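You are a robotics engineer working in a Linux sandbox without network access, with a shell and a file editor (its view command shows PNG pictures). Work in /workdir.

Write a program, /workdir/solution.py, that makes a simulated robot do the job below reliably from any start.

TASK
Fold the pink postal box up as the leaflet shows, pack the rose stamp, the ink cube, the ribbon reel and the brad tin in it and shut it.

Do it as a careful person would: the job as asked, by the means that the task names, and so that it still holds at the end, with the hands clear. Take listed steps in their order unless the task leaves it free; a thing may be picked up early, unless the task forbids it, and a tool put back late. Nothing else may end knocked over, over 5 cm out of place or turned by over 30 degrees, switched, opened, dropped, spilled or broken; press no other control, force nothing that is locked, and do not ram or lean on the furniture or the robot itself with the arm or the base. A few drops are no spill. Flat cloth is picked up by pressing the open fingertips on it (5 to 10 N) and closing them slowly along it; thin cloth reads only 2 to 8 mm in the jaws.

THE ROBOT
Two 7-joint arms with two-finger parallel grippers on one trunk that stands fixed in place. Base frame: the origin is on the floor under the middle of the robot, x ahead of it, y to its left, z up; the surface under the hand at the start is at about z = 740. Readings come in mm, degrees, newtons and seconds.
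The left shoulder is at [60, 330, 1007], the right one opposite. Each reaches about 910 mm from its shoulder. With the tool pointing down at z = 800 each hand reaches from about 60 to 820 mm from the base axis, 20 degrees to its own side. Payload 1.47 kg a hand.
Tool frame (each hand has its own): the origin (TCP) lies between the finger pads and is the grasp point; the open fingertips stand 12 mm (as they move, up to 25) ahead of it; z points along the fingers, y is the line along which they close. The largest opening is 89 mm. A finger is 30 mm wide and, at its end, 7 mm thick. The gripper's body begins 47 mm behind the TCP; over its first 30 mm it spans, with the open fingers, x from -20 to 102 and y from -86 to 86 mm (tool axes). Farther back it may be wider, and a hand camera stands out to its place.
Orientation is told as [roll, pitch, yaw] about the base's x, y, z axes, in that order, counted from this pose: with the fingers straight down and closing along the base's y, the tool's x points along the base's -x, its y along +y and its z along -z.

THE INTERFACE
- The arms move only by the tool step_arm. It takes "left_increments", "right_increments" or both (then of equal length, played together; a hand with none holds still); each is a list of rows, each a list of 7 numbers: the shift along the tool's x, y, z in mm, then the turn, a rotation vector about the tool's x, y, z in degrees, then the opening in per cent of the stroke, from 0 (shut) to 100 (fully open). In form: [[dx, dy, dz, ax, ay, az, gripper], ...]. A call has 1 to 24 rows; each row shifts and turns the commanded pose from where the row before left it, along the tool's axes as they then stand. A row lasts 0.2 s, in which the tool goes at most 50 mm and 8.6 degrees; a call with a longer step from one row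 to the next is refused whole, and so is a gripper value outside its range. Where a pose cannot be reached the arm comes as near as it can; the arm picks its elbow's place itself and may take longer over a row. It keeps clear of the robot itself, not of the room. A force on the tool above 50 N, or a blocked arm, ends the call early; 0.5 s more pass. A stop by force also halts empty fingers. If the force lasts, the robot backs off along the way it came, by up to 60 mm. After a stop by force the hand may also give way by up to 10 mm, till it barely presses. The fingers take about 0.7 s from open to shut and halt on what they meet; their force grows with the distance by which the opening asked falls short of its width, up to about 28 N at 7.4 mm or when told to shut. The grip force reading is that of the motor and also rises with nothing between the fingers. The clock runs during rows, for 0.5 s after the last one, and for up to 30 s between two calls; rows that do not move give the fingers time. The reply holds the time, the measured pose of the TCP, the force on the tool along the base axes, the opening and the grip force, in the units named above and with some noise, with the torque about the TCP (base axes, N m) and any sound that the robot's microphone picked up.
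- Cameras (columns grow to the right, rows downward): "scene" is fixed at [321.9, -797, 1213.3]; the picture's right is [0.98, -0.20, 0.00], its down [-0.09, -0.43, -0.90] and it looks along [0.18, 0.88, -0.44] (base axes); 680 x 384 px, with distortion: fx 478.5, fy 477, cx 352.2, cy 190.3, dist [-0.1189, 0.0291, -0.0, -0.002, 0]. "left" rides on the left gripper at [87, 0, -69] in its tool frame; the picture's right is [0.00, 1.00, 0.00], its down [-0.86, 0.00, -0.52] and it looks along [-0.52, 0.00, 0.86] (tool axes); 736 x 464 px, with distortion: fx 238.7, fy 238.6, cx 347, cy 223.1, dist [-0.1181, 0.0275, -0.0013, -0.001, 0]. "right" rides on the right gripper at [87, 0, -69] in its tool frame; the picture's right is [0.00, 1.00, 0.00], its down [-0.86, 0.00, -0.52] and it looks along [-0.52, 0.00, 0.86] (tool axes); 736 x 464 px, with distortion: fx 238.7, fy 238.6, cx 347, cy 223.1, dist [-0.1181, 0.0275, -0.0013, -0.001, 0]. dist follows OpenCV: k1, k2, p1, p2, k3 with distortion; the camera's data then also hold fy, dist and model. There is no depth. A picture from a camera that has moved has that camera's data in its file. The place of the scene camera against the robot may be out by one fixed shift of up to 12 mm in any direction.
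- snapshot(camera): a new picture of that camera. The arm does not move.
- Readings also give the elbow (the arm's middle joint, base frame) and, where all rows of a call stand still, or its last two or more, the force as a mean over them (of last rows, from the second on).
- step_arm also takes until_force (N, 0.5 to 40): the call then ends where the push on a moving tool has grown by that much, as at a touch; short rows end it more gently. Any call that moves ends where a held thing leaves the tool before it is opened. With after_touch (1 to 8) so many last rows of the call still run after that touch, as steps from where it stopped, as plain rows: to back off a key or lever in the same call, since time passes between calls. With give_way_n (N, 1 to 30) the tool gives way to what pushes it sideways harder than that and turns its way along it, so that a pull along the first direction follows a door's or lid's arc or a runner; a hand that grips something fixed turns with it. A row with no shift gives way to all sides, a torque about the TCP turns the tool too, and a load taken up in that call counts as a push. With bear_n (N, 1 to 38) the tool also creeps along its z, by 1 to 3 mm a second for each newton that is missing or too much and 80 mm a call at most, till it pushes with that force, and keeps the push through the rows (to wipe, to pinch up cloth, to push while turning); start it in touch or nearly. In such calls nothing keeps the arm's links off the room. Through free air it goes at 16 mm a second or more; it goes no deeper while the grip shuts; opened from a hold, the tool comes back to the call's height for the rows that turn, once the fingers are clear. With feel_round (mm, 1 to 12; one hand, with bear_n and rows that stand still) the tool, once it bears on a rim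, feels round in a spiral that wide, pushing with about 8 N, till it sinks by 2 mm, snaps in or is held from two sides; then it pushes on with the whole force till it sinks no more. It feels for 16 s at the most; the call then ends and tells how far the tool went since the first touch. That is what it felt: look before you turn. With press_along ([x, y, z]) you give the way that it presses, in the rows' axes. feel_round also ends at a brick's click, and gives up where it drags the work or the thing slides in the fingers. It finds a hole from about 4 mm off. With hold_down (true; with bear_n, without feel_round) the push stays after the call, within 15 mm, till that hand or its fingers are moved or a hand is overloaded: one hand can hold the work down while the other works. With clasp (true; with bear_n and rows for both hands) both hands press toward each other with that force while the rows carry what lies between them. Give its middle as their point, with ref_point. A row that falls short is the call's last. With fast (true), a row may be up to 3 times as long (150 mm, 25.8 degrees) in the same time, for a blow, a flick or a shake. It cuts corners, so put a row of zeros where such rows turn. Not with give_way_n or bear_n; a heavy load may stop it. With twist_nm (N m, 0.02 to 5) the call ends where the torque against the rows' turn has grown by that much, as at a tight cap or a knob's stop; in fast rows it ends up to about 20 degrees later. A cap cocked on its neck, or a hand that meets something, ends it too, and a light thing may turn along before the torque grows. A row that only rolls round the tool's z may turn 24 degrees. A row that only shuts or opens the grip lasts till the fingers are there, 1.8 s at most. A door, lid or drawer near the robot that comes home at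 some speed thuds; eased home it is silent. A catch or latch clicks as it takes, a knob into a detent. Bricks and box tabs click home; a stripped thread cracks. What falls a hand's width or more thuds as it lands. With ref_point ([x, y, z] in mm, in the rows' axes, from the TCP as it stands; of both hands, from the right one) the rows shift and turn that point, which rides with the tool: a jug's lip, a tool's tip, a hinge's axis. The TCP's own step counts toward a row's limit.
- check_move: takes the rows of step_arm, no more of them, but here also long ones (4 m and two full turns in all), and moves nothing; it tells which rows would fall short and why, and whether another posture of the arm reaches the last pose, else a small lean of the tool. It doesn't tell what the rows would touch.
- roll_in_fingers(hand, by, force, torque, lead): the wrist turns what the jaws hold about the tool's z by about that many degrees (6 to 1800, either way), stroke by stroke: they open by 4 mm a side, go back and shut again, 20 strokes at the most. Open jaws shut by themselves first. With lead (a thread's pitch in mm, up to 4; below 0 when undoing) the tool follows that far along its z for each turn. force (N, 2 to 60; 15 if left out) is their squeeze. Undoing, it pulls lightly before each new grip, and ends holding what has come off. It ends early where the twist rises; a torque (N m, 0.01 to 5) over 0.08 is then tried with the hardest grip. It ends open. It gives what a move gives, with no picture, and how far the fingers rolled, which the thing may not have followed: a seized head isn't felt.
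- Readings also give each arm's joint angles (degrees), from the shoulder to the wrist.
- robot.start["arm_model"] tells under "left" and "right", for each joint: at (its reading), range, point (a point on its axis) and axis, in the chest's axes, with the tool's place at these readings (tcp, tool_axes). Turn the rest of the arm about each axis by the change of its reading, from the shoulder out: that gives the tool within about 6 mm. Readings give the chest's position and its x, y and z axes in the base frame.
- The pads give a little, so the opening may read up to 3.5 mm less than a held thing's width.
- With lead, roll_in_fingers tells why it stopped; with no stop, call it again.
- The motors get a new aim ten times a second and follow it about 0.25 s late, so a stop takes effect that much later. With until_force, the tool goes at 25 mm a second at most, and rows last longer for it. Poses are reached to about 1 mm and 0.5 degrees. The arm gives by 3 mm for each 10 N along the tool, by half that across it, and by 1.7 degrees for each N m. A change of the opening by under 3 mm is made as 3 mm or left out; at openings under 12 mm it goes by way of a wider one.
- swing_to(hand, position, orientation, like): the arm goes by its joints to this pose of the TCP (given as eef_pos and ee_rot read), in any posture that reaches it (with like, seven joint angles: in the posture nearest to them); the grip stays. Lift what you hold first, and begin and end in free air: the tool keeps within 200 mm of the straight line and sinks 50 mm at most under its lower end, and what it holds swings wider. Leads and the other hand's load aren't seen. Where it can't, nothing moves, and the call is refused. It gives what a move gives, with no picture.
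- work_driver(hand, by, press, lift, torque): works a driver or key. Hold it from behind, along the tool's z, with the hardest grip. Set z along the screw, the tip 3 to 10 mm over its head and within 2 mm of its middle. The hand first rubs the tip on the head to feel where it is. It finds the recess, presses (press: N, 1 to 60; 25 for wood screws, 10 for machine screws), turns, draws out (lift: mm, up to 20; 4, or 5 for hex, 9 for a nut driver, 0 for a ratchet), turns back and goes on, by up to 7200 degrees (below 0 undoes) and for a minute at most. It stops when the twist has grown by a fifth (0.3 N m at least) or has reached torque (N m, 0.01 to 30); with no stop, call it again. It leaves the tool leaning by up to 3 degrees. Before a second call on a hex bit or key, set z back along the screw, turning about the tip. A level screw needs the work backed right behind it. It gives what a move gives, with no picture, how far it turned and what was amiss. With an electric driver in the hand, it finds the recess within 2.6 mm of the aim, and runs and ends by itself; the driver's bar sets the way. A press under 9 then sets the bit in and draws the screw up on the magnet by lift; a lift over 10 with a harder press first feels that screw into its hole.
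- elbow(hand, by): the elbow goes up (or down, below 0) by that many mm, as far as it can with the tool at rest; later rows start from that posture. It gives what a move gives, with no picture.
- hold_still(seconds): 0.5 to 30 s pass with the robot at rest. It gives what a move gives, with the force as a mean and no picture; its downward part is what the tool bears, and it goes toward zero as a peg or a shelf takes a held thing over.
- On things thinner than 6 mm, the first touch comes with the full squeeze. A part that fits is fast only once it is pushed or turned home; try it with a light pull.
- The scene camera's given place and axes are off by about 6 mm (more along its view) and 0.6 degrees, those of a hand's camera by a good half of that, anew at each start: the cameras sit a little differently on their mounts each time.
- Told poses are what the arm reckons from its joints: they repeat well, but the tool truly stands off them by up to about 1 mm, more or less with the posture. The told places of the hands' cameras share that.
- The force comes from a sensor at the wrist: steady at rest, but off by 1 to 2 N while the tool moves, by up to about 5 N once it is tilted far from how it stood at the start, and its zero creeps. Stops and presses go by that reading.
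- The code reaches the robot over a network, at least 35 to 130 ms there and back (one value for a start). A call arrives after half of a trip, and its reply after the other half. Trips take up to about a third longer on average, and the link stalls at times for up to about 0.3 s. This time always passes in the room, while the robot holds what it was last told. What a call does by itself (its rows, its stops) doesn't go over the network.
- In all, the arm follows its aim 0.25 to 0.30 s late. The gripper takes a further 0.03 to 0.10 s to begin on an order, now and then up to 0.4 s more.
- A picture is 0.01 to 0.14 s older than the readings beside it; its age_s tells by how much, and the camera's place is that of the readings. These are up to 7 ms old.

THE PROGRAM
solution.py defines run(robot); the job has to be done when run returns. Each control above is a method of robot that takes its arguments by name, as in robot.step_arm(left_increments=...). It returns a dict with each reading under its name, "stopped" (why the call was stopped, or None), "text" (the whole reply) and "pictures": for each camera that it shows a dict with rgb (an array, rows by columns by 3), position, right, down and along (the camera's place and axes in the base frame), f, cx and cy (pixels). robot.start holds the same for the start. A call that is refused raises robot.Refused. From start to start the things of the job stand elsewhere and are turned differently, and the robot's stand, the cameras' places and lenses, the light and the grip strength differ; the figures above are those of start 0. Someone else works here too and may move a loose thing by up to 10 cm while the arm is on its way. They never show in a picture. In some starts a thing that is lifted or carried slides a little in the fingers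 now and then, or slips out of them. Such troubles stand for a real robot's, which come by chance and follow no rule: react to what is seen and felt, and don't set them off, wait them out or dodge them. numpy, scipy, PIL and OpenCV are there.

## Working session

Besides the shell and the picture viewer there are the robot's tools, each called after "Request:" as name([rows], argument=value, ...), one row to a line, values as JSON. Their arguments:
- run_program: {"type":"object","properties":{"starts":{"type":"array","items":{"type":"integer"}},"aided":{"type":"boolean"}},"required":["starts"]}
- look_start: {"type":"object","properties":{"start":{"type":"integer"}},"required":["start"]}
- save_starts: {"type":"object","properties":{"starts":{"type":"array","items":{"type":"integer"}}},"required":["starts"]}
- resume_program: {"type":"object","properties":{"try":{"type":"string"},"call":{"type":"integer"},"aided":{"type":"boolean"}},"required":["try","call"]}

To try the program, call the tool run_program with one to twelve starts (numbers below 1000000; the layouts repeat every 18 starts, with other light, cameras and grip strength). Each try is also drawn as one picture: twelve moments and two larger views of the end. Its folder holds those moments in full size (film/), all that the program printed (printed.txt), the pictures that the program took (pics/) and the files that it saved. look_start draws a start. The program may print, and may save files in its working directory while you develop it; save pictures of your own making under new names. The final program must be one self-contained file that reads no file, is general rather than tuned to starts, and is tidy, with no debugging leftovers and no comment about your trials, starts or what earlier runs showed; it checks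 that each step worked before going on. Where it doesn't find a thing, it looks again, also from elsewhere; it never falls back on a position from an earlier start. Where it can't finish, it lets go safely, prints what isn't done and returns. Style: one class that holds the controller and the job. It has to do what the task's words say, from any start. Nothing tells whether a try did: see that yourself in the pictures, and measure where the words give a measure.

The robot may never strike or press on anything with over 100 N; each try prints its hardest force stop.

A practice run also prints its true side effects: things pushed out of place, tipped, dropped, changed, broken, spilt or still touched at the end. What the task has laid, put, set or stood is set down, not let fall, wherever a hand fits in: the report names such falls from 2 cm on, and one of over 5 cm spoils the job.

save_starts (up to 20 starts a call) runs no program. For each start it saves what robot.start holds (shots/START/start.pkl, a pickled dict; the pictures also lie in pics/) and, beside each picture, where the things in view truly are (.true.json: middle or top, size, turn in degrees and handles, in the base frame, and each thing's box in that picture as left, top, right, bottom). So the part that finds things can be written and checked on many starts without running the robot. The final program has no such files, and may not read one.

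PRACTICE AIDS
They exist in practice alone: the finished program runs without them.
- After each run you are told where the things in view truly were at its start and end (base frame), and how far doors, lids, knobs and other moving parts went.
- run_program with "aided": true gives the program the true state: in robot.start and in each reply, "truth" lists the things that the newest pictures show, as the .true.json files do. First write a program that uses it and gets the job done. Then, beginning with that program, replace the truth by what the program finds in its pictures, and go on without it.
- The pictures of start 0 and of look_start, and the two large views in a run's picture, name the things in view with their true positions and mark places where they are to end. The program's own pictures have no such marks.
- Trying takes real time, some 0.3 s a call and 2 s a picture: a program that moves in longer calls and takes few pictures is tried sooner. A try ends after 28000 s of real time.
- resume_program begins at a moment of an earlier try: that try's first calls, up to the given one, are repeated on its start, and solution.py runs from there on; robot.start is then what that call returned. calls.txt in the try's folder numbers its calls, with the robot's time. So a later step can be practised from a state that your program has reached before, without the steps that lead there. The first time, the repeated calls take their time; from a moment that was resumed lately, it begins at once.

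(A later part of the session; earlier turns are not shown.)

```bash
cd /workdir; cat src/c_vision.py src/d_table.py
```

```text
    # ------------------------------------------------------------------ the box's model

    def set_place(self, place):
        """Puts the box frame at `place`: x, y and turn in the base frame."""
        self.place = np.array(place, float)
        self.origin = vec(place[0], place[1], TABLE)
        self.axes = turn(Z, place[2]) @ np.diag([1, self.mirror, 1])

    def to_box(self, points):
        return (points - self.origin) @ self.axes

    def to_base(self, points):
        return self.origin + np.asarray(points, float) @ self.axes.T

    def panel_frames(self):
        """For each panel, the turn and shift that take its flat outline to where it is."""
        frames = {'floor': (np.eye(3), np.zeros(3))}
        for name, (parent, crease, out, _) in list(PANELS.items())[1:]:
            axes, shift = frames[parent]
            fold, pivot = turn(np.cross(out, Z), self.angles[name]), vec(*crease, 1.5)
            frames[name] = (axes @ fold, shift + axes @ (pivot - fold @ pivot))
        return frames

    @staticmethod
    def panel_edges(name):
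        """A panel's corners and edge normals, and points along its edges with their
        normals and with a mark on those that lie on a crease."""
        corners = np.array(PANELS[name][3], float)
        spans = np.roll(corners, -1, 0) - corners
        normals = unit(spans[:, ::-1] * [1, -1])
        normals *= np.sign(((corners - corners.mean(0)) * normals).sum(1))[:, None]
        creases = [(c, out[:2]) for n, (parent, c, out, _) in PANELS.items()
                   if parent and name in (n, parent)]
        rows = []
        for corner, span, normal in zip(corners, spans, normals):
            length = np.linalg.norm(span)
            creased = any(abs(normal @ out) > .999 and abs((corner - c) @ out) < .1
                          for c, out in creases)
            for along in np.arange(3, length - 2.9, 4):
                x, y = corner + span * along / length
                tab = 3 * (name == 'inner' and normal[1] > .9 and 25 < abs(x) < 61)
                rows.append([x, y + tab, 1.5, *normal, 0, creased])
        rows = np.array(rows)
        return corners, normals, rows[:, :3], rows[:, 3:6], rows[:, 6] > 0

    def depths(self, eye, points, frames):
        """How far along the rays from `eye` to `points` (1 = there) each panel is hit."""
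        depths = {}
        for name, (axes, shift) in frames.items():
            corners, normals = self.edges[name][:2]
            start, rays = (eye - shift) @ axes, (points - eye) @ axes
            face = 3.0 if start[2] > 1.5 else 0.0
            depth = (face - start[2]) / (rays[:, 2] + 1e-9)
            hits = start[:2] + rays[:, :2] * depth[:, None]
            inside = (hits @ normals.T < (corners * normals).sum(1) + .5).all(1)
            depths[name] = np.where(inside & (depth > 0), depth, np.inf)
        return depths

    # ------------------------------------------------------------------ seeing the box

    def snap(self, hand):
        return self.develop(self.robot.snapshot(camera=hand)['pictures'][hand], hand)

    def develop(self, picture, hand):
        """Balances a picture's colours on the gripper's white body and rates them for pink."""
        if hand not in self.whites:
            body = picture['rgb'][-24:, 250:450].reshape(-1, 3).mean(0)
            self.whites[hand] = body / body.mean()
        colour = cv2.GaussianBlur((picture['rgb'] / self.whites[hand]).astype(np.float32), (0, 0), .9)
        red, green, blue = np.moveaxis(colour, 2, 0)
        pink = (red - green - .5 * np.abs(blue - green - .13 * (red - green))) / (colour.sum(2) + 15)
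        rows, columns = np.mgrid[4:pink.shape[0]:8, 4:pink.shape[1]:8].reshape(2, -1)
        lens = np.array([[picture['f'], 0, picture['cx']], [0, picture['fy'], picture['cy']], Z])
        rays = cv2.undistortPoints(np.c_[columns, rows] * 1.0, lens, vec(*picture['dist']))[:, 0]
        votes = np.where(pink > .06, 1, -.5 * (colour.sum(2) > 110))[rows, columns]
        return dict(picture, hand=hand, colour=colour, pink=pink, votes=votes,
                    rays=np.c_[rays, np.ones(len(rays))])

    def camera(self, view):
        """A view's place and axes, corrected by what is known of the camera's mount."""
        axes = np.array([view['right'], view['down'], view['along']], float)
        mount = self.mounts[view['hand']]
        return view['position'] + mount[:3] @ axes, turn(mount[3:], 1) @ axes

    def project(self, view, points):
        """The pixels of base-frame points; those outside the field of view get -1000."""
        position, axes = self.camera(view)
        x, y, z = np.moveaxis((points - position) @ axes.T, -1, 0)
        x, y = x / np.maximum(z, 1), y / np.maximum(z, 1)
        k1, k2, p1, p2, k3 = view['dist']
        r2 = x * x + y * y
        gain = 1 + r2 * (k1 + r2 * (k2 + r2 * k3))
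        u = view['f'] * (x * gain + 2 * p1 * x * y + p2 * (r2 + 2 * x * x)) + view['cx']
        v = view['fy'] * (y * gain + p1 * (r2 + 2 * y * y) + 2 * p2 * x * y) + view['cy']
        return np.where(((z > 1) & (r2 < 4))[..., None], np.stack([u, v], -1), -1000)

    @staticmethod
    def sample(image, pixels, outside=np.nan):
        return cv2.remap(image, pixels.astype(np.float32), None, cv2.INTER_LINEAR,
                         borderValue=[outside] * 3)

    def borders(self, view):
        """The points of the model at which pink should end in this view: their panels,
        their flat places, their pixels and the way out of the pink in the picture."""
        eye, frames = self.to_box(self.camera(view)[0]), self.panel_frames()
        parts = []
        for name, (axes, shift) in frames.items():
            _, _, flat, normals, creased = self.edges[name]
            rays = flat - (eye - shift) @ axes
            pixel = np.linalg.norm(rays, axis=1, keepdims=True) / view['f']
            along = np.cross(normals, Z)
            out = unit(np.cross(rays, along))
            out *= np.sign((out * normals).sum(1, keepdims=True))
            flat = flat + np.where(creased[:, None], 1.5 * out, -1.5 * Z * np.sign(rays[:, 2:]))
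            fluted = ~creased & (-3 * (unit(rays) * normals).sum(1) > 2 * pixel[:, 0])
            parts.append((np.full(len(flat), name), flat, flat @ axes.T + shift,
                          out @ axes.T * pixel, along @ axes.T, fluted))
        names, flat, points, out, along, fluted = map(np.concatenate, zip(*parts))
        within = self.depths(eye, points - 4 * out, frames)
        own = np.select([names == name for name in within], list(within.values()))
        beyond = np.min(list(self.depths(eye, points + 3 * out, frames).values()), 0)
        pixels, ahead, aside = (self.project(view, self.to_base(points + step))
                                for step in (0, along, out))
        normals = (ahead - pixels)[:, ::-1] * [1, -1]
        normals *= ((aside - pixels) * normals).sum(1, keepdims=True)
        keep = (np.isfinite(own) & (own <= np.min(list(within.values()), 0))
                & (beyond > np.where(fluted, 1.05, 1e6)) & normals.any(1)
                & (pixels > 5).all(1) & (pixels < vec(*view['pink'].shape[::-1]) - 6).all(1))
        return names[keep], flat[keep], pixels[keep], unit(normals[keep])

    def match(self, view, reach):
        """Pairs the model's border points with where pink ends within `reach` pixels."""
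        names, flat, pixels, normals = self.borders(view)
        if not len(names):
            return names, flat, pixels, normals, np.zeros(0)
        steps = np.arange(-reach - 4, reach + 4.1, .5)
        line = pixels[:, None] + steps[:, None] * normals[:, None]
        pink = np.nan_to_num(self.sample(view['pink'], line))
        amount = pink * self.sample(view['colour'], line).sum(2)
        drop = np.nan_to_num(amount[:, 4:-10] - amount[:, 10:-4])
        peak = ((drop[:, 1:-1] >= np.maximum(drop[:, :-2], drop[:, 2:]))
                & (drop[:, 1:-1] > np.maximum(5, .45 * amount[:, 5:-11])) & (pink[:, 4:-12] > .06)
                & (np.minimum(pink[:, 11:-5], pink[:, 15:-1]) < .055))
        worth = peak * drop[:, 1:-1] / (1 + (steps[8:-8] / reach) ** 2)
        rows, best = np.arange(len(names)), worth.argmax(1)
        before, top, after = (drop[rows, best + i] for i in range(3))
        offsets = steps[8 + best] + .25 * (after - before) / (2 * top - before - after + 1e-6)
        keep = peak[rows, best]
        found = pixels + offsets[:, None] * normals
        return names[keep], flat[keep], found[keep], normals[keep], offsets[keep]

    def fit(self, views, free=(), mounts=False, reaches=(10, 6, 3, 2, 2)):
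        """Fits the box's place, the `free` panels' angles and, if asked, the cameras'
        mounts to the views. Returns how many border points agree with the result."""
        def load(state):
            self.set_place(state[:3])
            self.angles.update(zip(free, state[3:]))
            if mounts:
                self.mounts = dict(zip(HANDS, state[-12:].reshape(2, 6)))

        def errors(state):
            load(state)
            frames, parts = self.panel_frames(), []
            for view, (names, flat, found, normals, _) in zip(views, matches):
                points = flat.copy()
                for name in set(names):
                    points[names == name] = flat[names == name] @ frames[name][0].T + frames[name][1]
                pixels = self.project(view, self.to_base(points))
                parts.append(((pixels - found) * normals).sum(1))
            return np.concatenate(parts)

        guess = vec(*self.place, *(self.angles[name] for name in free))
        spread = vec(10, 10, 3, *[5] * len(free))
        state = guess.copy()
        if mounts:
            state = np.r_[state, self.mounts['left'], self.mounts['right']]
            guess, spread = np.r_[guess, np.zeros(12)], np.r_[spread, ([2] * 3 + [.4] * 3) * 2]
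        for reach in reaches:
            matches = [self.match(view, reach) for view in views]
            error = errors(state)
            slopes = np.stack([errors(state + d) - error for d in np.eye(len(state)) * .02], 1) / .02
            step = np.zeros(len(state))
            for _ in range(6):
                weight = 1 / (1 + ((error + slopes @ step) / (reach / 3)) ** 2)
                normal = slopes.T * weight @ slopes + np.diag(spread ** -2)
                step = np.linalg.solve(normal, (guess - state) / spread ** 2 - slopes.T * weight @ error)
            state = state + step
            load(state)
        return int((np.abs(errors(state)) < 1).sum())

    def cover(self, views):
        """The share of the pink in the views that the model covers, less what else it covers."""
        frames, covered = self.panel_frames(), 0
        for view in views:
            position, axes = self.camera(view)
            depths = self.depths(self.to_box(position), self.to_box(position + view['rays'] @ axes), frames)
            covered += view['votes'] @ np.isfinite(np.min(list(depths.values()), 0))
        return covered / (1 + sum((view['votes'] > 0).sum() for view in views))

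    def scan(self, views, name):
        """Tries all angles of a panel, and leaves the expected one only for good reason."""
        expected, scores = self.angles[name], {}
        for angle in expected + np.arange(-180, 180, 5):
            if -45 < angle < 125:
                self.angles[name] = angle
                scores[angle] = self.cover(views) - 1e-4 * abs(angle - expected)
        self.angles[name] = max(scores, key=scores.get)

    def search(self, views):
        """Slides and turns the model for as long as it then covers more of the pink."""
        best, place = self.cover(views), self.place
        for size in (40, 20, 10, 5, 2.5):
            for _ in range(8):
                start = place
                for step in np.r_[np.eye(3), -np.eye(3)] * (size, size, size / 3):
                    self.set_place(place + step)
                    if (score := self.cover(views)) > best:
                        best, place = score, self.place
                if place is start:
                    break
        self.set_place(place)

    def look(self, *unsure):
        """Finds the box anew with both hands' cameras. The `unsure` panels may stand anyhow."""
        self.track([self.snap(hand) for hand in HANDS], unsure)

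    def loosen(self, *names):
        """From now on the angles of these panels are measured at each look."""
        self.loose += [name for name in names if name not in self.loose]

    def track(self, views, unsure=(), least_cover=.6):
        self.loosen(*unsure)
        for name in unsure:
            self.scan(views, name)
        if self.cover(views) < .8:
            self.search(views)
            for name in unsure:
                self.scan(views, name)
        if self.fit(views, self.loose) < 40 or self.cover(views) < least_cover:
            raise RuntimeError('the box is not seen well enough')

    @staticmethod
    def table_grid(height, cell=4, middle=(520, 0), reach=(420, 720)):
        """Base-frame points at a height over the table, rows along x, columns along y."""
        x, y = np.mgrid[-reach[0]:reach[0]:cell, -reach[1]:reach[1]:cell]
        return np.stack([x + middle[0], y + middle[1], np.full(x.shape, TABLE + height)], -1)

    def find_blank(self, views):
        """Searches the table for the flat blank's outline. Returns its middle and turn."""
        grid = self.table_grid(3)
        votes = np.array([self.sample(view['pink'], self.project(view, grid)) for view in views])
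        pink = np.where((votes > .05).any(0), 1., np.where(np.isnan(votes).all(0), 0., -1.))
        best = (0, None)
        for yaw in range(-180, 180, 3):
            shape = np.zeros((181, 181), np.uint8)
            for *_, outline in PANELS.values():
                corners = np.array(outline) @ turn(Z, yaw)[:2, :2].T / 4 + 90
                cv2.fillPoly(shape, [np.round(corners[:, ::-1]).astype(np.int32)], 1)
            ring = cv2.dilate(shape, np.ones((9, 9))) - shape
            score = cv2.filter2D(pink, -1, (shape - 2. * ring) / (shape + 2 * ring).sum(),
                                 borderType=cv2.BORDER_CONSTANT)
            if score.max() > best[0]:
                best = (score.max(), vec(*grid.reshape(-1, 3)[score.argmax(), :2], yaw))
        return best[1] if best[0] > .6 else None

    # ------------------------------------------------------------------ seeing the rest

    @staticmethod
    def likeness(name, colour):
        """How much each pixel has the colour of the named thing, from 0 to 1."""
        total = colour.sum(2) + 15
        red, green, blue = np.moveaxis(colour, 2, 0) / total
        if name == 'rose stamp':
            margin = np.minimum(red - blue - .1, 2 * (green - blue - .035))
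        elif name == 'ink cube':
            margin = green - np.maximum(red, blue) - .035
        elif name == 'ribbon reel':
            margin = np.minimum(blue - green - .08, 2 * (red - green - .015))
        else:
            bright = total / (cv2.blur(total, (81, 81)) + 1) - 1.1
            margin = np.min([bright / 4, 3 * (red - blue), 2 * (.06 - abs(red - green)),
                             2 * (.11 - red + blue)], 0)
        return np.clip(.5 + margin / .05, 0, 1).astype(np.float32)

    def spot(self, name, views, cell=3, floor=0, **area):
        """Searches the views for a thing. Returns x, y and turn, or None."""
        length, width, is_round, height, part = THINGS[name][:5]
        grid = self.table_grid(floor + height, cell, **area)
        maps = [self.sample(self.likeness(name, view['colour']), self.project(view, grid), 0)
                for view in views]
        x, y = np.mgrid[-42:43:cell, -42:43:cell]
        best = (.4, None)
        for yaw in [0] if is_round else np.arange(0, 180 if length > width else 90, 3 * cell):
            c, s = cos_sin(yaw)
            outside = (np.hypot(x, y) - part * length / 2 if is_round else
                       np.maximum(abs(c * x + s * y) - length / 2, abs(c * y - s * x) - width / 2))
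            inside = np.clip(.5 - outside / cell, 0, 1)
            ring = (1 - inside) * (outside < 12)
            kernel = inside / inside.sum() - 1.3 * ring / ring.sum()
            scores = np.sort([cv2.filter2D(image, -1, kernel) for image in maps], 0)[-2:].mean(0)
            if scores.max() > best[0]:
                best = (scores.max(), vec(*grid.reshape(-1, 3)[scores.argmax(), :2], yaw))
        return best[1]

    def map_table(self, views):
        """Finds the table's near edge and how high other things may stand on it."""
        grid = self.table_grid(0)
        flat = self.to_box(grid)
        blank = np.min(list(self.depths(1000 * Z, flat.reshape(-1, 3), self.panel_frames()).values()), 0)
        known = ndimage.distance_transform_edt(np.isinf(blank).reshape(grid.shape[:2])) * 4 < 14
        for place in self.things.values():
            known |= np.linalg.norm(grid[..., :2] - place[:2], axis=2) < 46
        about = ~known & (ndimage.distance_transform_edt(~known) < 8)
        marks, steps = [], []
        for view in views:
            pixels = self.project(view, grid)
            clear = pixels[..., 1] < np.minimum(215 + .6 * abs(pixels[..., 0] - view['cx']), 350)
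            colour = np.where(clear[..., None], self.sample(view['colour'], pixels), np.nan)
            shade = np.log(colour + 8)
            if np.isfinite(shade[about]).sum() < 300:
                continue
            odd = shade - np.nanmedian(shade[about], 0)
            slope = [np.gradient(shade, axis=axis) for axis in (0, 1)]
            marks.append(np.where(np.isnan(odd).any(2), np.nan,
                                  (np.ptp(odd, axis=2) > .16) | (odd.mean(2) > .36)
                                  | (np.hypot(*slope).max(2) > .09)))
            usable = ~known & (abs(grid[..., 1]) < 420) & (ndimage.minimum_filter(colour.sum(2), 3) > 45)
            step = np.nan_to_num(slope[0] * usable[..., None])
            steps.append(abs(step.clip(-.04, .04).mean(1)).sum(1))
        xs = grid[:, 0, 0]
        edge = np.sort(steps, 0)[:-1].sum(0) * (xs < self.place[0] - 40)
        self.table_edge = xs[edge > .6 * edge.max()].max()
        seen = np.isfinite(marks).sum(0)
        clutter = (np.nansum(marks, 0) > .5 * seen) & ~known & (grid[..., 0] > self.table_edge + 12)
        clutter = ndimage.binary_fill_holes(ndimage.binary_closing(clutter, iterations=2))
        clutter = ndimage.binary_opening(clutter)
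        grid[..., 2] += np.clip(1.6 * 4 * ndimage.distance_transform_edt(clutter), 45, 250)
        self.clutter = grid[::2, ::2][clutter[::2, ::2]]
```

```bash
cd /workdir; cat src/e_setup.py; cat dev/build.py; cat dev/hooks.py
```

```text
    # ------------------------------------------------------------------ surveying

    def view_from(self, *viewpoints):
        """Takes pictures with both hands, the right one mirroring the left one's poses."""
        views = []
        for x, y, z, yaw in viewpoints:
            self.travel({hand: Pose(vec(x, y * SIGN[hand], TABLE + z), tool(yaw * SIGN[hand]), 0)
                         for hand in HANDS})
            views += [self.snap(hand) for hand in HANDS]
        return views

    def survey(self):
        """Finds the blank, the four things, the table's edge and what else stands about."""
        views = []
        for viewpoints in (SURVEY, WIDER_SURVEY):
            views += self.view_from(*viewpoints)
            place = self.find_blank(views[:2] + views[8:])
            if self.find_things(views) and place is not None:
                break
        else:
            return False
        reverse = abs(wrap(place[2])) > 90
        self.mirror = -1 if reverse else 1
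        self.front_hand, self.back_hand = HANDS[::self.mirror]
        self.set_place((*place[:2], wrap(place[2] + 180 * reverse)))
        if self.fit(views, mounts=True, reaches=(14, 10, 6, 4, 3, 2, 2)) < 500:
            return False
        self.find_things(views)
        self.map_table(views)
        return True

    def find_things(self, views):
        """Updates the places of the things that aren't packed. Returns whether all are seen."""
        found = {name: self.spot(name, views) for name in THINGS if not self.packed(name)}
        self.things.update({name: place for name, place in found.items() if place is not None})
        return all(place is not None for place in found.values())

    def recheck(self, *unsure):
        """Looks at the box and the loose things from above, and from elsewhere if need be.
        From there much of the pink in view is that of the leaflet's drawings."""
        views = self.view_from(*SURVEY[1:3])
        if not self.find_things(views):
            views += self.view_from(SURVEY[3], *WIDER_SURVEY)
            self.find_things(views)
        self.track(views, unsure, .4)

    # ------------------------------------------------------------------ making room

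    def room_distance(self, points, place, parts=len(WORK_ROOM)):
        """How far base-frame points lie outside the room that the box takes at `place`."""
        x, y, _ = ((np.c_[points[:, :2] - place[:2], points[:, 0]] @ turn(Z, place[2]))
                   * (1, self.mirror, 1)).T
        x0, x1, y0, y1 = WORK_ROOM[:parts].T[..., None]
        return np.hypot(np.clip(x, x0, x1) - x, np.clip(y, y0, y1) - y).min(0)

    def in_the_way(self, place, parts=len(WORK_ROOM)):
        return [name for name, spot in self.things.items() if not self.packed(name)
                and self.room_distance(spot[None], place, parts)[0] < THINGS[name].radius + 3]

    def choose_place(self):
        """Where both hands reach all round the box, on the table and clear of other things."""
        def cost(place):
            ideal = (((place - (428, 10 * self.mirror, 2 * self.mirror)) / (22, 40, 6)) ** 2).sum()
            overhang = self.table_edge + 8 - place[0] + 81.5 * np.abs(cos_sin(place[2])).sum()
            crowding = (self.room_distance(clutter, place) < 12).sum()
            return ideal + max(overhang, 0) + min(crowding, 30) + 1.5 * len(self.in_the_way(place))

        clutter = self.clutter[self.clutter[:, 0] < 720]
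        places = np.array(list(product(range(395, 480, 10), range(-140, 141, 20), (-8, -4, 0, 4, 8))))
        best = min(places * 1.0, key=cost)
        return self.place if cost(self.place) < cost(best) + .7 else best

    def free_spot(self, name, places):
        """The nearest spot on the table where a thing is out of the box's way at all `places`."""
        spots = self.table_grid(0, 12, (560, 0), (200, 380)).reshape(-1, 3)
        others = [spot[:2] for other, spot in self.things.items() if other != name]
        room = np.min([self.room_distance(spots, place) for place in places], 0) - 10
        gaps = np.min([room, cKDTree(others).query(spots[:, :2])[0] - 30,
                       spots[:, 0] - self.table_edge - 20,
                       cKDTree(np.r_[self.clutter[:, :2], [(0, 0)]]).query(spots[:, :2])[0] - 20], 0)
        away = np.linalg.norm(spots[:, :2] - self.things[name][:2], axis=1)
        score = np.minimum(gaps, THINGS[name].radius + 15) - away / 40 - (spots[:, 0] - 640).clip(0) / 5
        return self.to_box(spots[score.argmax()])

    def make_room(self, place):
        """Moves aside the things that the box would meet on its way to `place` or need room there."""
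        places = np.linspace(self.place, place, 12)
        names = self.in_the_way(place) + [name for stage in places for name in self.in_the_way(stage, 4)]
        for name in dict.fromkeys(names):
            self.carry(name, self.free_spot(name, places))

    def draw(self, hand, point, axes, goal):
        """Slides the box to a new place with a hand that pinches it at this point."""
        path = []
        for stage in np.linspace(self.place, goal, 8)[1:]:
            self.set_place(stage)
            path.append(self.at(point, axes))
        self.go(hand, *path, step=20)

    def place_blank(self):
        """Draws the blank by its near wall to where it can be worked on."""
        self.let_go()
        goal = self.choose_place()
        self.make_room(goal)
        if goal is not self.place:
            hand, axes = self.back_hand, tool(-90)
            self.park(self.front_hand)
            self.travel({hand: self.at((-81.5, -20, 75), axes, 36)})
            self.look()
            self.lower(hand, self.at((-81.5, -20, 24), axes, 36))
            if not 1.5 < self.grip(hand, 0) < 6:
                raise RuntimeError('the near wall is not between the fingers')
            self.draw(hand, (-81.5, -20, 23), axes, goal)
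            self.grip(hand, 30)
        self.recheck()
        self.placed = np.linalg.norm((self.place - goal) * (1, .5, 3)) < 25
        if self.placed:
            self.make_room(self.place)
        return self.placed

    # ------------------------------------------------------------------ carrying things

    def plan_carry(self, name, target):
        """Chooses a hand and its poses for taking a thing up and setting it down at `target`."""
        def grasp(point, yaw, lean, gap):
            axes, (c, s) = tool(yaw) @ turn(Y, lean), cos_sin(abs(lean))
            middle = point + Z * max(11, 3 + 7 * c + 15 * s)
            return Pose(middle - axes[:, 2] * (tip_lead(thing.width) - 7), axes, thing.width + gap)

        def options(point, yaws, lean, gap, enough):
            poses = [grasp(point, yaw, lean, gap) for yaw in yaws]
            rated = [(min(self.clearance(pose, tops), enough) * 10 / enough, pose) for pose in poses]
            return {hand: [(score, bearings(hand, pose.axes)[0], pose) for score, pose in rated
                           if self.reaches(hand, pose) and self.reaches(hand, self.above(pose, 70))]
                    for hand in HANDS}

        thing, (x, y, yaw), tops = THINGS[name], self.things[name], self.obstacles(name)
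        source = vec(x, y, TABLE + 3 * self.packed(name, 30))
        period = 15 if thing.round else 90 if thing.length == thing.width else 180
        plans = []
        for lean in (0, 12, -12, 24, -24, 36, -36):
            takes = options(source, yaw + np.arange(0, 360, period), lean, 20, 10)
            puts = options(self.to_base(target), self.place[2] + np.arange(0, 360, 15), lean, 8, 3.5)
            for hand in HANDS:
                present = bearings(hand, self.told[hand].axes)[0]
                effort = .15 * abs(lean) + np.linalg.norm(self.told[hand].position - source) / 200
                plans += [(take[0] + put[0] - effort - (abs(take[1] - put[1]) + abs(take[1] - present)) / 100,
                           hand, take[2], put[2]) for take, put in product(takes[hand], puts[hand])]
        if not plans:
            raise RuntimeError(f'the {name} is out of reach')
        return max(plans, key=lambda plan: plan[0])[1:]

    @staticmethod
    def above(pose, height):
        return pose._replace(position=pose.position + Z * height)

    def sight(self, hand, name, middle, floor=0, reach=150):
        """Looks for a thing near a spot from where the hand is and, as glare or the fingers
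        may hide it, then from higher up and to the sides."""
        start = self.told[hand]
        for shift in (0, 0, 0), (-70, 0, 90), (0, 90 * SIGN[hand], 90):
            if any(shift):
                self.travel({hand: start._replace(position=start.position + shift)})
            seen = self.spot(name, [self.snap(hand)], 1.5, floor, middle=middle[:2], reach=(reach, reach))
            if seen is not None:
                self.things[name] = seen
                return True
        return False

    def aim_at(self, name, target):
        """Brings a hand over a thing and looks, till the thing is seen right under it."""
        hand, take, put = self.plan_carry(name, target)
        for _ in range(4):
            self.park(HANDS[hand == 'left'])
            self.travel({hand: self.above(take, 55)})
            if not self.sight(hand, name, self.things[name], 3 * self.packed(name, 30)):
                break
            before = (hand, take)
            hand, take, put = self.plan_carry(name, target)
            if (hand == before[0] and np.linalg.norm(take.position - before[1].position) < 15
                    and abs(take.axes - before[1].axes).max() < .3):
                return hand, take, put
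        raise RuntimeError(f'the {name} is not where it was')

    def carry(self, name, target):
        """Takes a thing up and sets it down at a point of the box frame."""
        self.let_go()
        hand, take, put = self.aim_at(name, target)
        width = THINGS[name].width
        self.travel({hand: self.above(take, 55)})
        self.go(hand, self.above(take, 26))
        self.lower(hand, take)
        if abs(self.grip(hand, width - 10) - width + 1.5) > 5:
            raise RuntimeError(f'the {name} is not between the fingers')
        take, put = (pose._replace(gap=width - 10) for pose in (take, put))
        self.carrying, self.way_back = name, (hand, take)
        x, y, _ = self.to_box(take.position)
        self.go(hand, self.above(take, 30), step=20)
        if y < -90 and target[1] > -90:
            self.travel({hand: take._replace(position=self.to_base((max(x, 190), -50, 100)))})
        self.set_down(hand, put)
        self.things[name] = vec(*self.to_base(target)[:2], self.things[name][2]
                                + bearings(hand, put.axes)[0] - bearings(hand, take.axes)[0])
        return hand

    def set_down(self, hand, pose):
        """Lowers the carried thing till it stands, and lets go of it."""
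        width = THINGS[self.carrying].width
        self.travel({hand: self.above(pose, 65)})
        if self.pose(hand).gap < width - 7:
            raise RuntimeError(f'the {self.carrying} has slipped')
        self.go(hand, self.above(pose, 14), step=20)
        self.go(hand, self.above(pose, -3), step=2, until_force=2.5)
        self.carrying = None
        self.grip(hand, width + 8)
        self.go(hand, self.above(self.told[hand], 30), self.above(self.told[hand], 70), step=20)

    def packed(self, name, slack=0):
        """Whether a thing lies in the box, clear of where the wings and the flap go."""
        if name not in self.things or self.tray_place is None:
            return False
        thing, place = THINGS[name], self.things[name]
        x, y, _ = self.to_box(vec(*place[:2], TABLE))
        c, s = np.abs(cos_sin(place[2] - self.place[2]))
        across, along = ((thing.radius,) * 2 if thing.round else
                         (vec(c, s) * thing.length + vec(s, c) * thing.width) / 2)
        return abs(x) + across < 73 + slack and -80 - slack < y - along and y + along < 64 + slack

    def pack(self, name):
        """Sets a thing down in the box, as near its berth as the others allow."""
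        if not self.packed(name):
            radius = THINGS[name].radius
            spots = np.array(list(product(np.linspace(radius - 68, 68 - radius, 21),
                                          np.linspace(radius - 66, 58 - radius, 21), [3])))
            cost = np.linalg.norm(spots[:, :2] - THINGS[name].berth, axis=1)
            for other, place in self.things.items():
                if other != name:
                    gaps = np.linalg.norm(self.to_base(spots)[:, :2] - place[:2], axis=1)
                    cost += 30 * (radius + THINGS[other].radius + 4 - gaps).clip(0)
            self.look_inside(self.carry(name, spots[cost.argmin()]))
        return self.packed(name)

    def look_inside(self, hand):
        """Sees where the things that should be in the box lie."""
        yaw = bearings(hand, self.told[hand].axes)[0]
        self.travel({hand: Pose(self.to_base((0, 0, 160)), tool(yaw), STROKE)})
        views = [self.snap(hand)]
        for name in [name for name in THINGS if self.packed(name, 30)]:
            seen = self.spot(name, views, 1.5, 3, middle=self.place[:2], reach=(110, 110))
            if seen is not None:
                self.things[name] = seen
            elif not self.sight(hand, name, self.place, 3, 110):
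                del self.things[name]
                raise RuntimeError(f'the {name} is not seen in the box')
"""build.py [final] [aid=1] [until=word] [tries=n] [resume=RUN_DIR:word]"""
import sys, glob, pickle, base64, zlib
src = ''.join(open(f).read() for f in sorted(glob.glob('/workdir/src/[a-z]_*.py')))
o = dict(a.split('=', 1) if '=' in a else (a, 1) for a in sys.argv[1:])
if 'final' not in o:
    c = dict(aid=int(o.get('aid', 0)), until=o.get('until'), tries=int(o.get('tries', 9)), state=None, film=o.get('film'), trip=[(t.rsplit('#')[0], int(t.rsplit('#')[1])) for t in o.get('trip', '').split(',') if t])
    if 'resume' in o:
        d, w = o['resume'].split(':'); S = pickle.load(open(f'/workdir/runs/{d}/states.pkl', 'rb')); k = [k for k in S if w in k][0]
        c.update({'from': k, 'state': base64.b64encode(zlib.compress(pickle.dumps(S[k]))).decode()}); print('resume', d, 'call', S[k][0], k)
    src += f'\n\nCONFIG = {c!r}\n' + open('/workdir/dev/hooks.py').read()
if 'extra' in o: src += open(o['extra']).read()
open('/workdir/solution.py', 'w').write(src); compile(src, 'solution.py', 'exec')


# ================================================================== development hooks
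import sys, pickle, base64, zlib, time, traceback
np.set_printoptions(suppress=True, precision=1, linewidth=250)
class Counted:
    def __init__(s, robot): s.r, s.n, s.start, s.Refused, s.truth, s.fresh = robot, 0, robot.start, robot.Refused, {}, {}; s.note(robot.start)
    def note(s, reply):
        s.fresh = {t['name'].replace('pink postal box', '').strip() or 'box': t for t in reply.get('truth', [])}; s.truth.update(s.fresh)
    def __getattr__(s, name):
        def call(**k):
            if LAST.pop('pending', None): raise RuntimeError('test trip')
            s.n += 1; reply = getattr(s.r, name)(**k); s.note(reply); return reply
        return call
class Done(BaseException): pass
class Dev(BoxPacker):
    def names(s):
        a, b = ('right', 'left')[::s.mirror]
        m = {'front': 'front wall', 'rim': 'wall top', 'inner': 'inner wall', 'back': 'back wall', 'lid': 'lid', 'flap': 'lid flap'}
        for mine, theirs in (('near', a), ('far', b)):
            m.update({mine: theirs + ' side', mine + ' wing': theirs + ' lid wing', mine + ' back ear': theirs + ' back ear', mine + ' front ear': theirs + ' front ear'})
        return m
    def true_state(s, T):
        ang = {m: T[t]['now'] for m, t in s.names().items() if t in T}; b = T.get('box')
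        return (vec(*b['centre'][:2], wrap(b['yaw'] - 180 * (s.mirror > 0))) if b else None), ang
    @staticmethod
    def short(n): return {'front': 'fw', 'rim': 'wt', 'inner': 'iw', 'back': 'bw', 'lid': 'lid', 'flap': 'fl', 'near': 'N', 'far': 'F'}.get(n) or n[0].upper() + ''.join(w[0] for w in n.split()[1:])
    def out(s, *a): print(*a, file=LOG, flush=True)
    def where(s):
        f, names = sys._getframe(2), []
        while f:
            if f.f_code.co_name not in ('move', 'go', 'take', 'attempt', 'work', 'run', 'look', 'track', '<module>', 'logged', 'check_arrival') and f.f_globals is globals(): names.append(f'{f.f_code.co_name}:{f.f_lineno}')
            f = f.f_back
        return '<'.join([names[0].split(':')[0], names[1]]) if len(names) > 1 and names[0].split(':')[0] in ('travel', 'lower', 'wait', 'grip', 'settle', 'withdraw') else ''.join(names[:1])
    def take(s, reply):
        r = BoxPacker.take(s, reply); place, ang = s.true_state(s.robot.fresh); b = s.robot.fresh.get('box'); hs = []
        for c, h in (('F', s.front_hand), ('K', s.back_hand)):
            v = np.r_[s.tip(h), s.force(h), s.pose(h).gap]
            if abs(v - LAST.get(c, 1e9)).max() > 1.2: LAST[c] = v; hs.append(c + ','.join(f'{x:.1f}' for x in v[:3]) + (' f' + ','.join(f'{x:.0f}' for x in v[3:6]) if abs(v[3:6]).max() > 1.4 else '') + (f' g{v[6]:.0f}' if v[6] > 14 else f" g{v[6]:.1f}/{reply[h + '_finger_force']:.0f}" if v[6] > 1 else ''))
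        ch = [f'{s.short(n)}{a:.0f}' for n, a in ang.items() if abs(a - LAST.get(n, 0)) > 1.4 and not LAST.update({n: a})]
        if b and abs(np.r_[place, b['tilt'] or b['centre'][2] - 741] - LAST.get('box', 1e9)).max() > 1.1: LAST['box'] = np.r_[place, b['tilt'] or b['centre'][2] - 741]; ch.append('@' + ','.join(f'{x:.0f}' for x in LAST['box']) + (f" z{b['centre'][2]:.0f}" if b['centre'][2] > 742 else ''))
        s.out(f"{s.robot.n} {s.where()}", *hs, '|', *ch, str(reply.get('heard', ''))[:40], ('STOP ' + ('touch' if 'as was asked' in r else r[8:80])) if r else '')
        print(s.robot.n, round(reply['t']), s.where(), *(np.round(reply[f'{h}_joint angles']).astype(int).tolist() for h in HANDS), file=JOINTS)
        for h in HANDS:
            q = reply[f'{h}_joint angles']
            if (abs(q[6]) > 171 or abs(q[4]) > 171 or abs(q[1]) > 112 or q[3] < 15) and LAST.get(h) != round(q[6] / 4): LAST[h] = round(q[6] / 4); s.out('   LIMIT', h, q)
        if CONFIG['film'] and re.match(CONFIG['film'], s.where()): s.robot.snapshot(camera=s.front_hand)
        for i, (rx, k) in enumerate(CONFIG['trip']):
            if re.match(rx, s.where()):
                LAST['trip', i] = LAST.get(('trip', i), 0) + 1
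                if LAST['trip', i] == k: LAST['pending'] = True
        return r
    def check_arrival(s, *hands):
        aims = dict(s.told)
        try: BoxPacker.check_arrival(s, *hands)
        except RuntimeError:
            for h in hands:
                s.out('   SHORT', h, s.to_box(aims[h].position), s.to_box(s.pose(h).position), s.now[f'{h}_joint angles'])
            s.out('   TEXT', ' / '.join(l for l in s.now['text'].split('\n') if not re.match(r'(t|left_[a-z_ ]*|right_[a-z_ ]*|chest [a-z]*|truth):', l))[:400]); raise
    def snap(s, hand):
        v = BoxPacker.snap(s, hand); v['n'] = s.robot.n; v['truth'] = dict(s.robot.fresh); return v
    def state(s): return {k: v for k, v in s.__dict__.items() if k not in ('robot', 'edges', 'now')}
    def track(s, views, unsure=(), least=.6):
        T = {k: t for v in views for k, t in v['truth'].items()}; place, ang = s.true_state(T)
        rec = dict(pics=[(v['n'], v['hand']) for v in views], unsure=unsure, mirror=s.mirror, mounts=s.mounts, whites=s.whites, place=s.place.copy(), angles=dict(s.angles), creased=list(s.loose), true_place=place, true_angles=ang, where=s.where())
        LOOKS.append(rec); err = ''; t0 = time.process_time()
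        try: BoxPacker.track(s, views, unsure, least)
        except RuntimeError as e:
            err = str(e)
            if not CONFIG['aid']: s.out('  LOOK failed'); raise
        s.out(f"  LOOK {s.robot.n} cover {s.cover(views):.2f} cpu {time.process_time() - t0:.1f} err {s.place - place if place is not None else None}", ' '.join(f"{s.short(n)}{s.angles[n]:.0f}" + (f"({s.angles[n] - ang[n]:+.0f})" if n in ang else '') for n in s.loose if n in unsure or n in ang and abs(s.angles[n] - ang[n]) > 2.5), err)
        if CONFIG['aid']:
            if place is not None and (abs(s.place - place) > (2.5, 2.5, 1.5)).any(): s.set_place(place); s.out('  OVERRIDE place')
            for n, a in ang.items():
                if abs(s.angles[n] - a) > 4 and n in s.loose: s.angles[n] = a; s.out('  OVERRIDE', n)
    def spot(s, name, views, *a, **k):
        r = BoxPacker.spot(s, name, views, *a, **k); t = {k: t for v in views for k, t in v['truth'].items()}.get(name)
        s.out(f'  SPOT {s.robot.n} {name} {r}', *([t['centre'], t['yaw'], 'tilt', t['tilt']] if t else []), 'BAD' if t and (r is None or np.hypot(*(r[:2] - t['centre'][:2])) > 6) else ''); return r
    def choose_place(s):
        r = BoxPacker.choose_place(s); s.out('  PLACE', r, 'edge', s.table_edge, 'from', s.place); return r
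    def back_off(s):
        s.out('  BACKOFF'); BoxPacker.back_off(s)
    def attempt(s, what, step, *args):
        if CONFIG['until'] and CONFIG['until'] in what: raise Done
        STATES[what] = (s.robot.n, pickle.dumps(Dev.plain(s.state()))); s.out(f'== {what} call {s.robot.n}'); res = []
        def logged(*a):
            if len(res) >= CONFIG['tries']: raise Done
            try: ok = step(*a)
            except Exception as e: res.append(f'!{str(e)[:70]}'); s.out('  SNAG', e); raise
            res.append('ok' if ok else 'no'); s.out('  RESULT', res[-1]); return ok
        try: BoxPacker.attempt(s, what, logged, *args)
        finally:
            if res != ['ok']: print(what, f'[{STATES[what][0]}-{s.robot.n}]', res)
    @staticmethod
    def plain(d):
        d = dict(d); d['told'] = {h: tuple(p) for h, p in d['told'].items()}; d['way_back'] = None; return d
    def unwind(s, hand):
        if not CONFIG['state'] or STATES: BoxPacker.unwind(s, hand); s.out('  UNWIND', hand, s.now[f'{hand}_joint angles'][:3])
    def steps(s):
        steps = BoxPacker.steps(s)
        return steps[[st[0] for st in steps].index(CONFIG['from']):] if CONFIG['state'] else steps
def run(robot):
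    global LOG, LOOKS, STATES, LAST, JOINTS
    LOG, LOOKS, STATES, LAST, JOINTS = open('log.txt', 'w'), [], {}, {}, open('joints.txt', 'w', buffering=1); r = Counted(robot)
    if CONFIG['state']:
        n, st = pickle.loads(zlib.decompress(base64.b64decode(CONFIG['state']))); st = pickle.loads(st); r.start = dict(r.start, arm_model=st['arm_model']); r.n = n
    b = Dev(r)
    if CONFIG['state']: b.__dict__.update(st); b.told = {h: Pose(*p) for h, p in b.told.items()}
    try: b.work()
    except Done: pass
    except Exception: print(traceback.format_exc()[-900:])
    finally:
        pickle.dump(LOOKS, open('looks.pkl', 'wb')); pickle.dump(STATES, open('states.pkl', 'wb'))
        print('end', r.n, 'calls', round(b.now['t']), 's', ' '.join(f'{b.short(n)}{a:.0f}' for n, a in b.true_state(r.truth)[1].items() if abs(a) > .6))
```

```bash
cd /workdir; ls runs/077_start104; head -c 1500 runs/077_start104/calls.txt; echo; grep -n -i -E "click|stopp|heard" runs/077_start104/calls.txt | head -20
```

```text
calls.txt
film
film.png
pics
printed.txt
solution.py
1 3.9 s swing_to
2 7.6 s swing_to
3 13.1 s step_arm
4 14.3 s step_arm
5 15.2 s step_arm
6 15.3 s snapshot
7 15.4 s snapshot
8 18.9 s step_arm
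9 19.8 s step_arm
10 19.9 s snapshot
11 20.0 s snapshot
12 23.7 s step_arm
13 24.6 s step_arm
14 24.7 s snapshot
15 24.8 s snapshot
16 26.7 s step_arm
17 27.6 s step_arm
18 27.6 s snapshot
19 27.8 s snapshot
20 37.5 s step_arm
21 40.0 s step_arm
22 40.8 s step_arm
23 40.9 s snapshot
24 41.1 s snapshot
25 42.5 s step_arm
26 44.0 s step_arm
27 45.5 s step_arm
28 46.5 s step_arm
29 50.0 s step_arm
30 50.9 s step_arm
31 51.0 s snapshot
32 51.1 s snapshot
33 52.8 s step_arm
34 54.5 s step_arm
35 55.3 s step_arm
36 56.4 s step_arm
37 57.4 s step_arm
38 58.5 s step_arm
39 59.5 s step_arm
40 60.6 s step_arm
41 61.6 s step_arm
42 62.7 s step_arm
43 63.7 s step_arm
44 64.8 s step_arm
45 65.9 s step_arm
46 67.9 s step_arm
47 69.0 s step_arm
48 71.4 s step_arm
49 74.1 s step_arm
50 79.7 s hold_still
51 82.1 s step_arm
52 82.2 s snapshot
53 82.4 s snapshot
54 85.1 s step_arm
55 89.0 s step_arm
56 92.4 s step_arm
57 93.3 s step_arm
58 93.4 s snapshot
59 94.8 s step_arm
60 95.7 s step_arm
61 96.7 s step_arm
62 98.6 s step_arm
63 100.0 s step_arm
64 101.1 s step_arm
65 103.0 s step_arm
66 103.8 s step_arm
67 105.1 s step_arm
68 107.6 s step_arm
69 109.0 s step_arm
70 110.5 s step_arm
71 114.0 s step_arm
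72 117.0 s step_arm
73 117.9 s step_arm
74 118.0 s snapshot
75 121.1 s step_arm
76 122.4 s swing_to
77 125.2 s step_arm
78 126.0 s step_arm
79 127.1 s 
```

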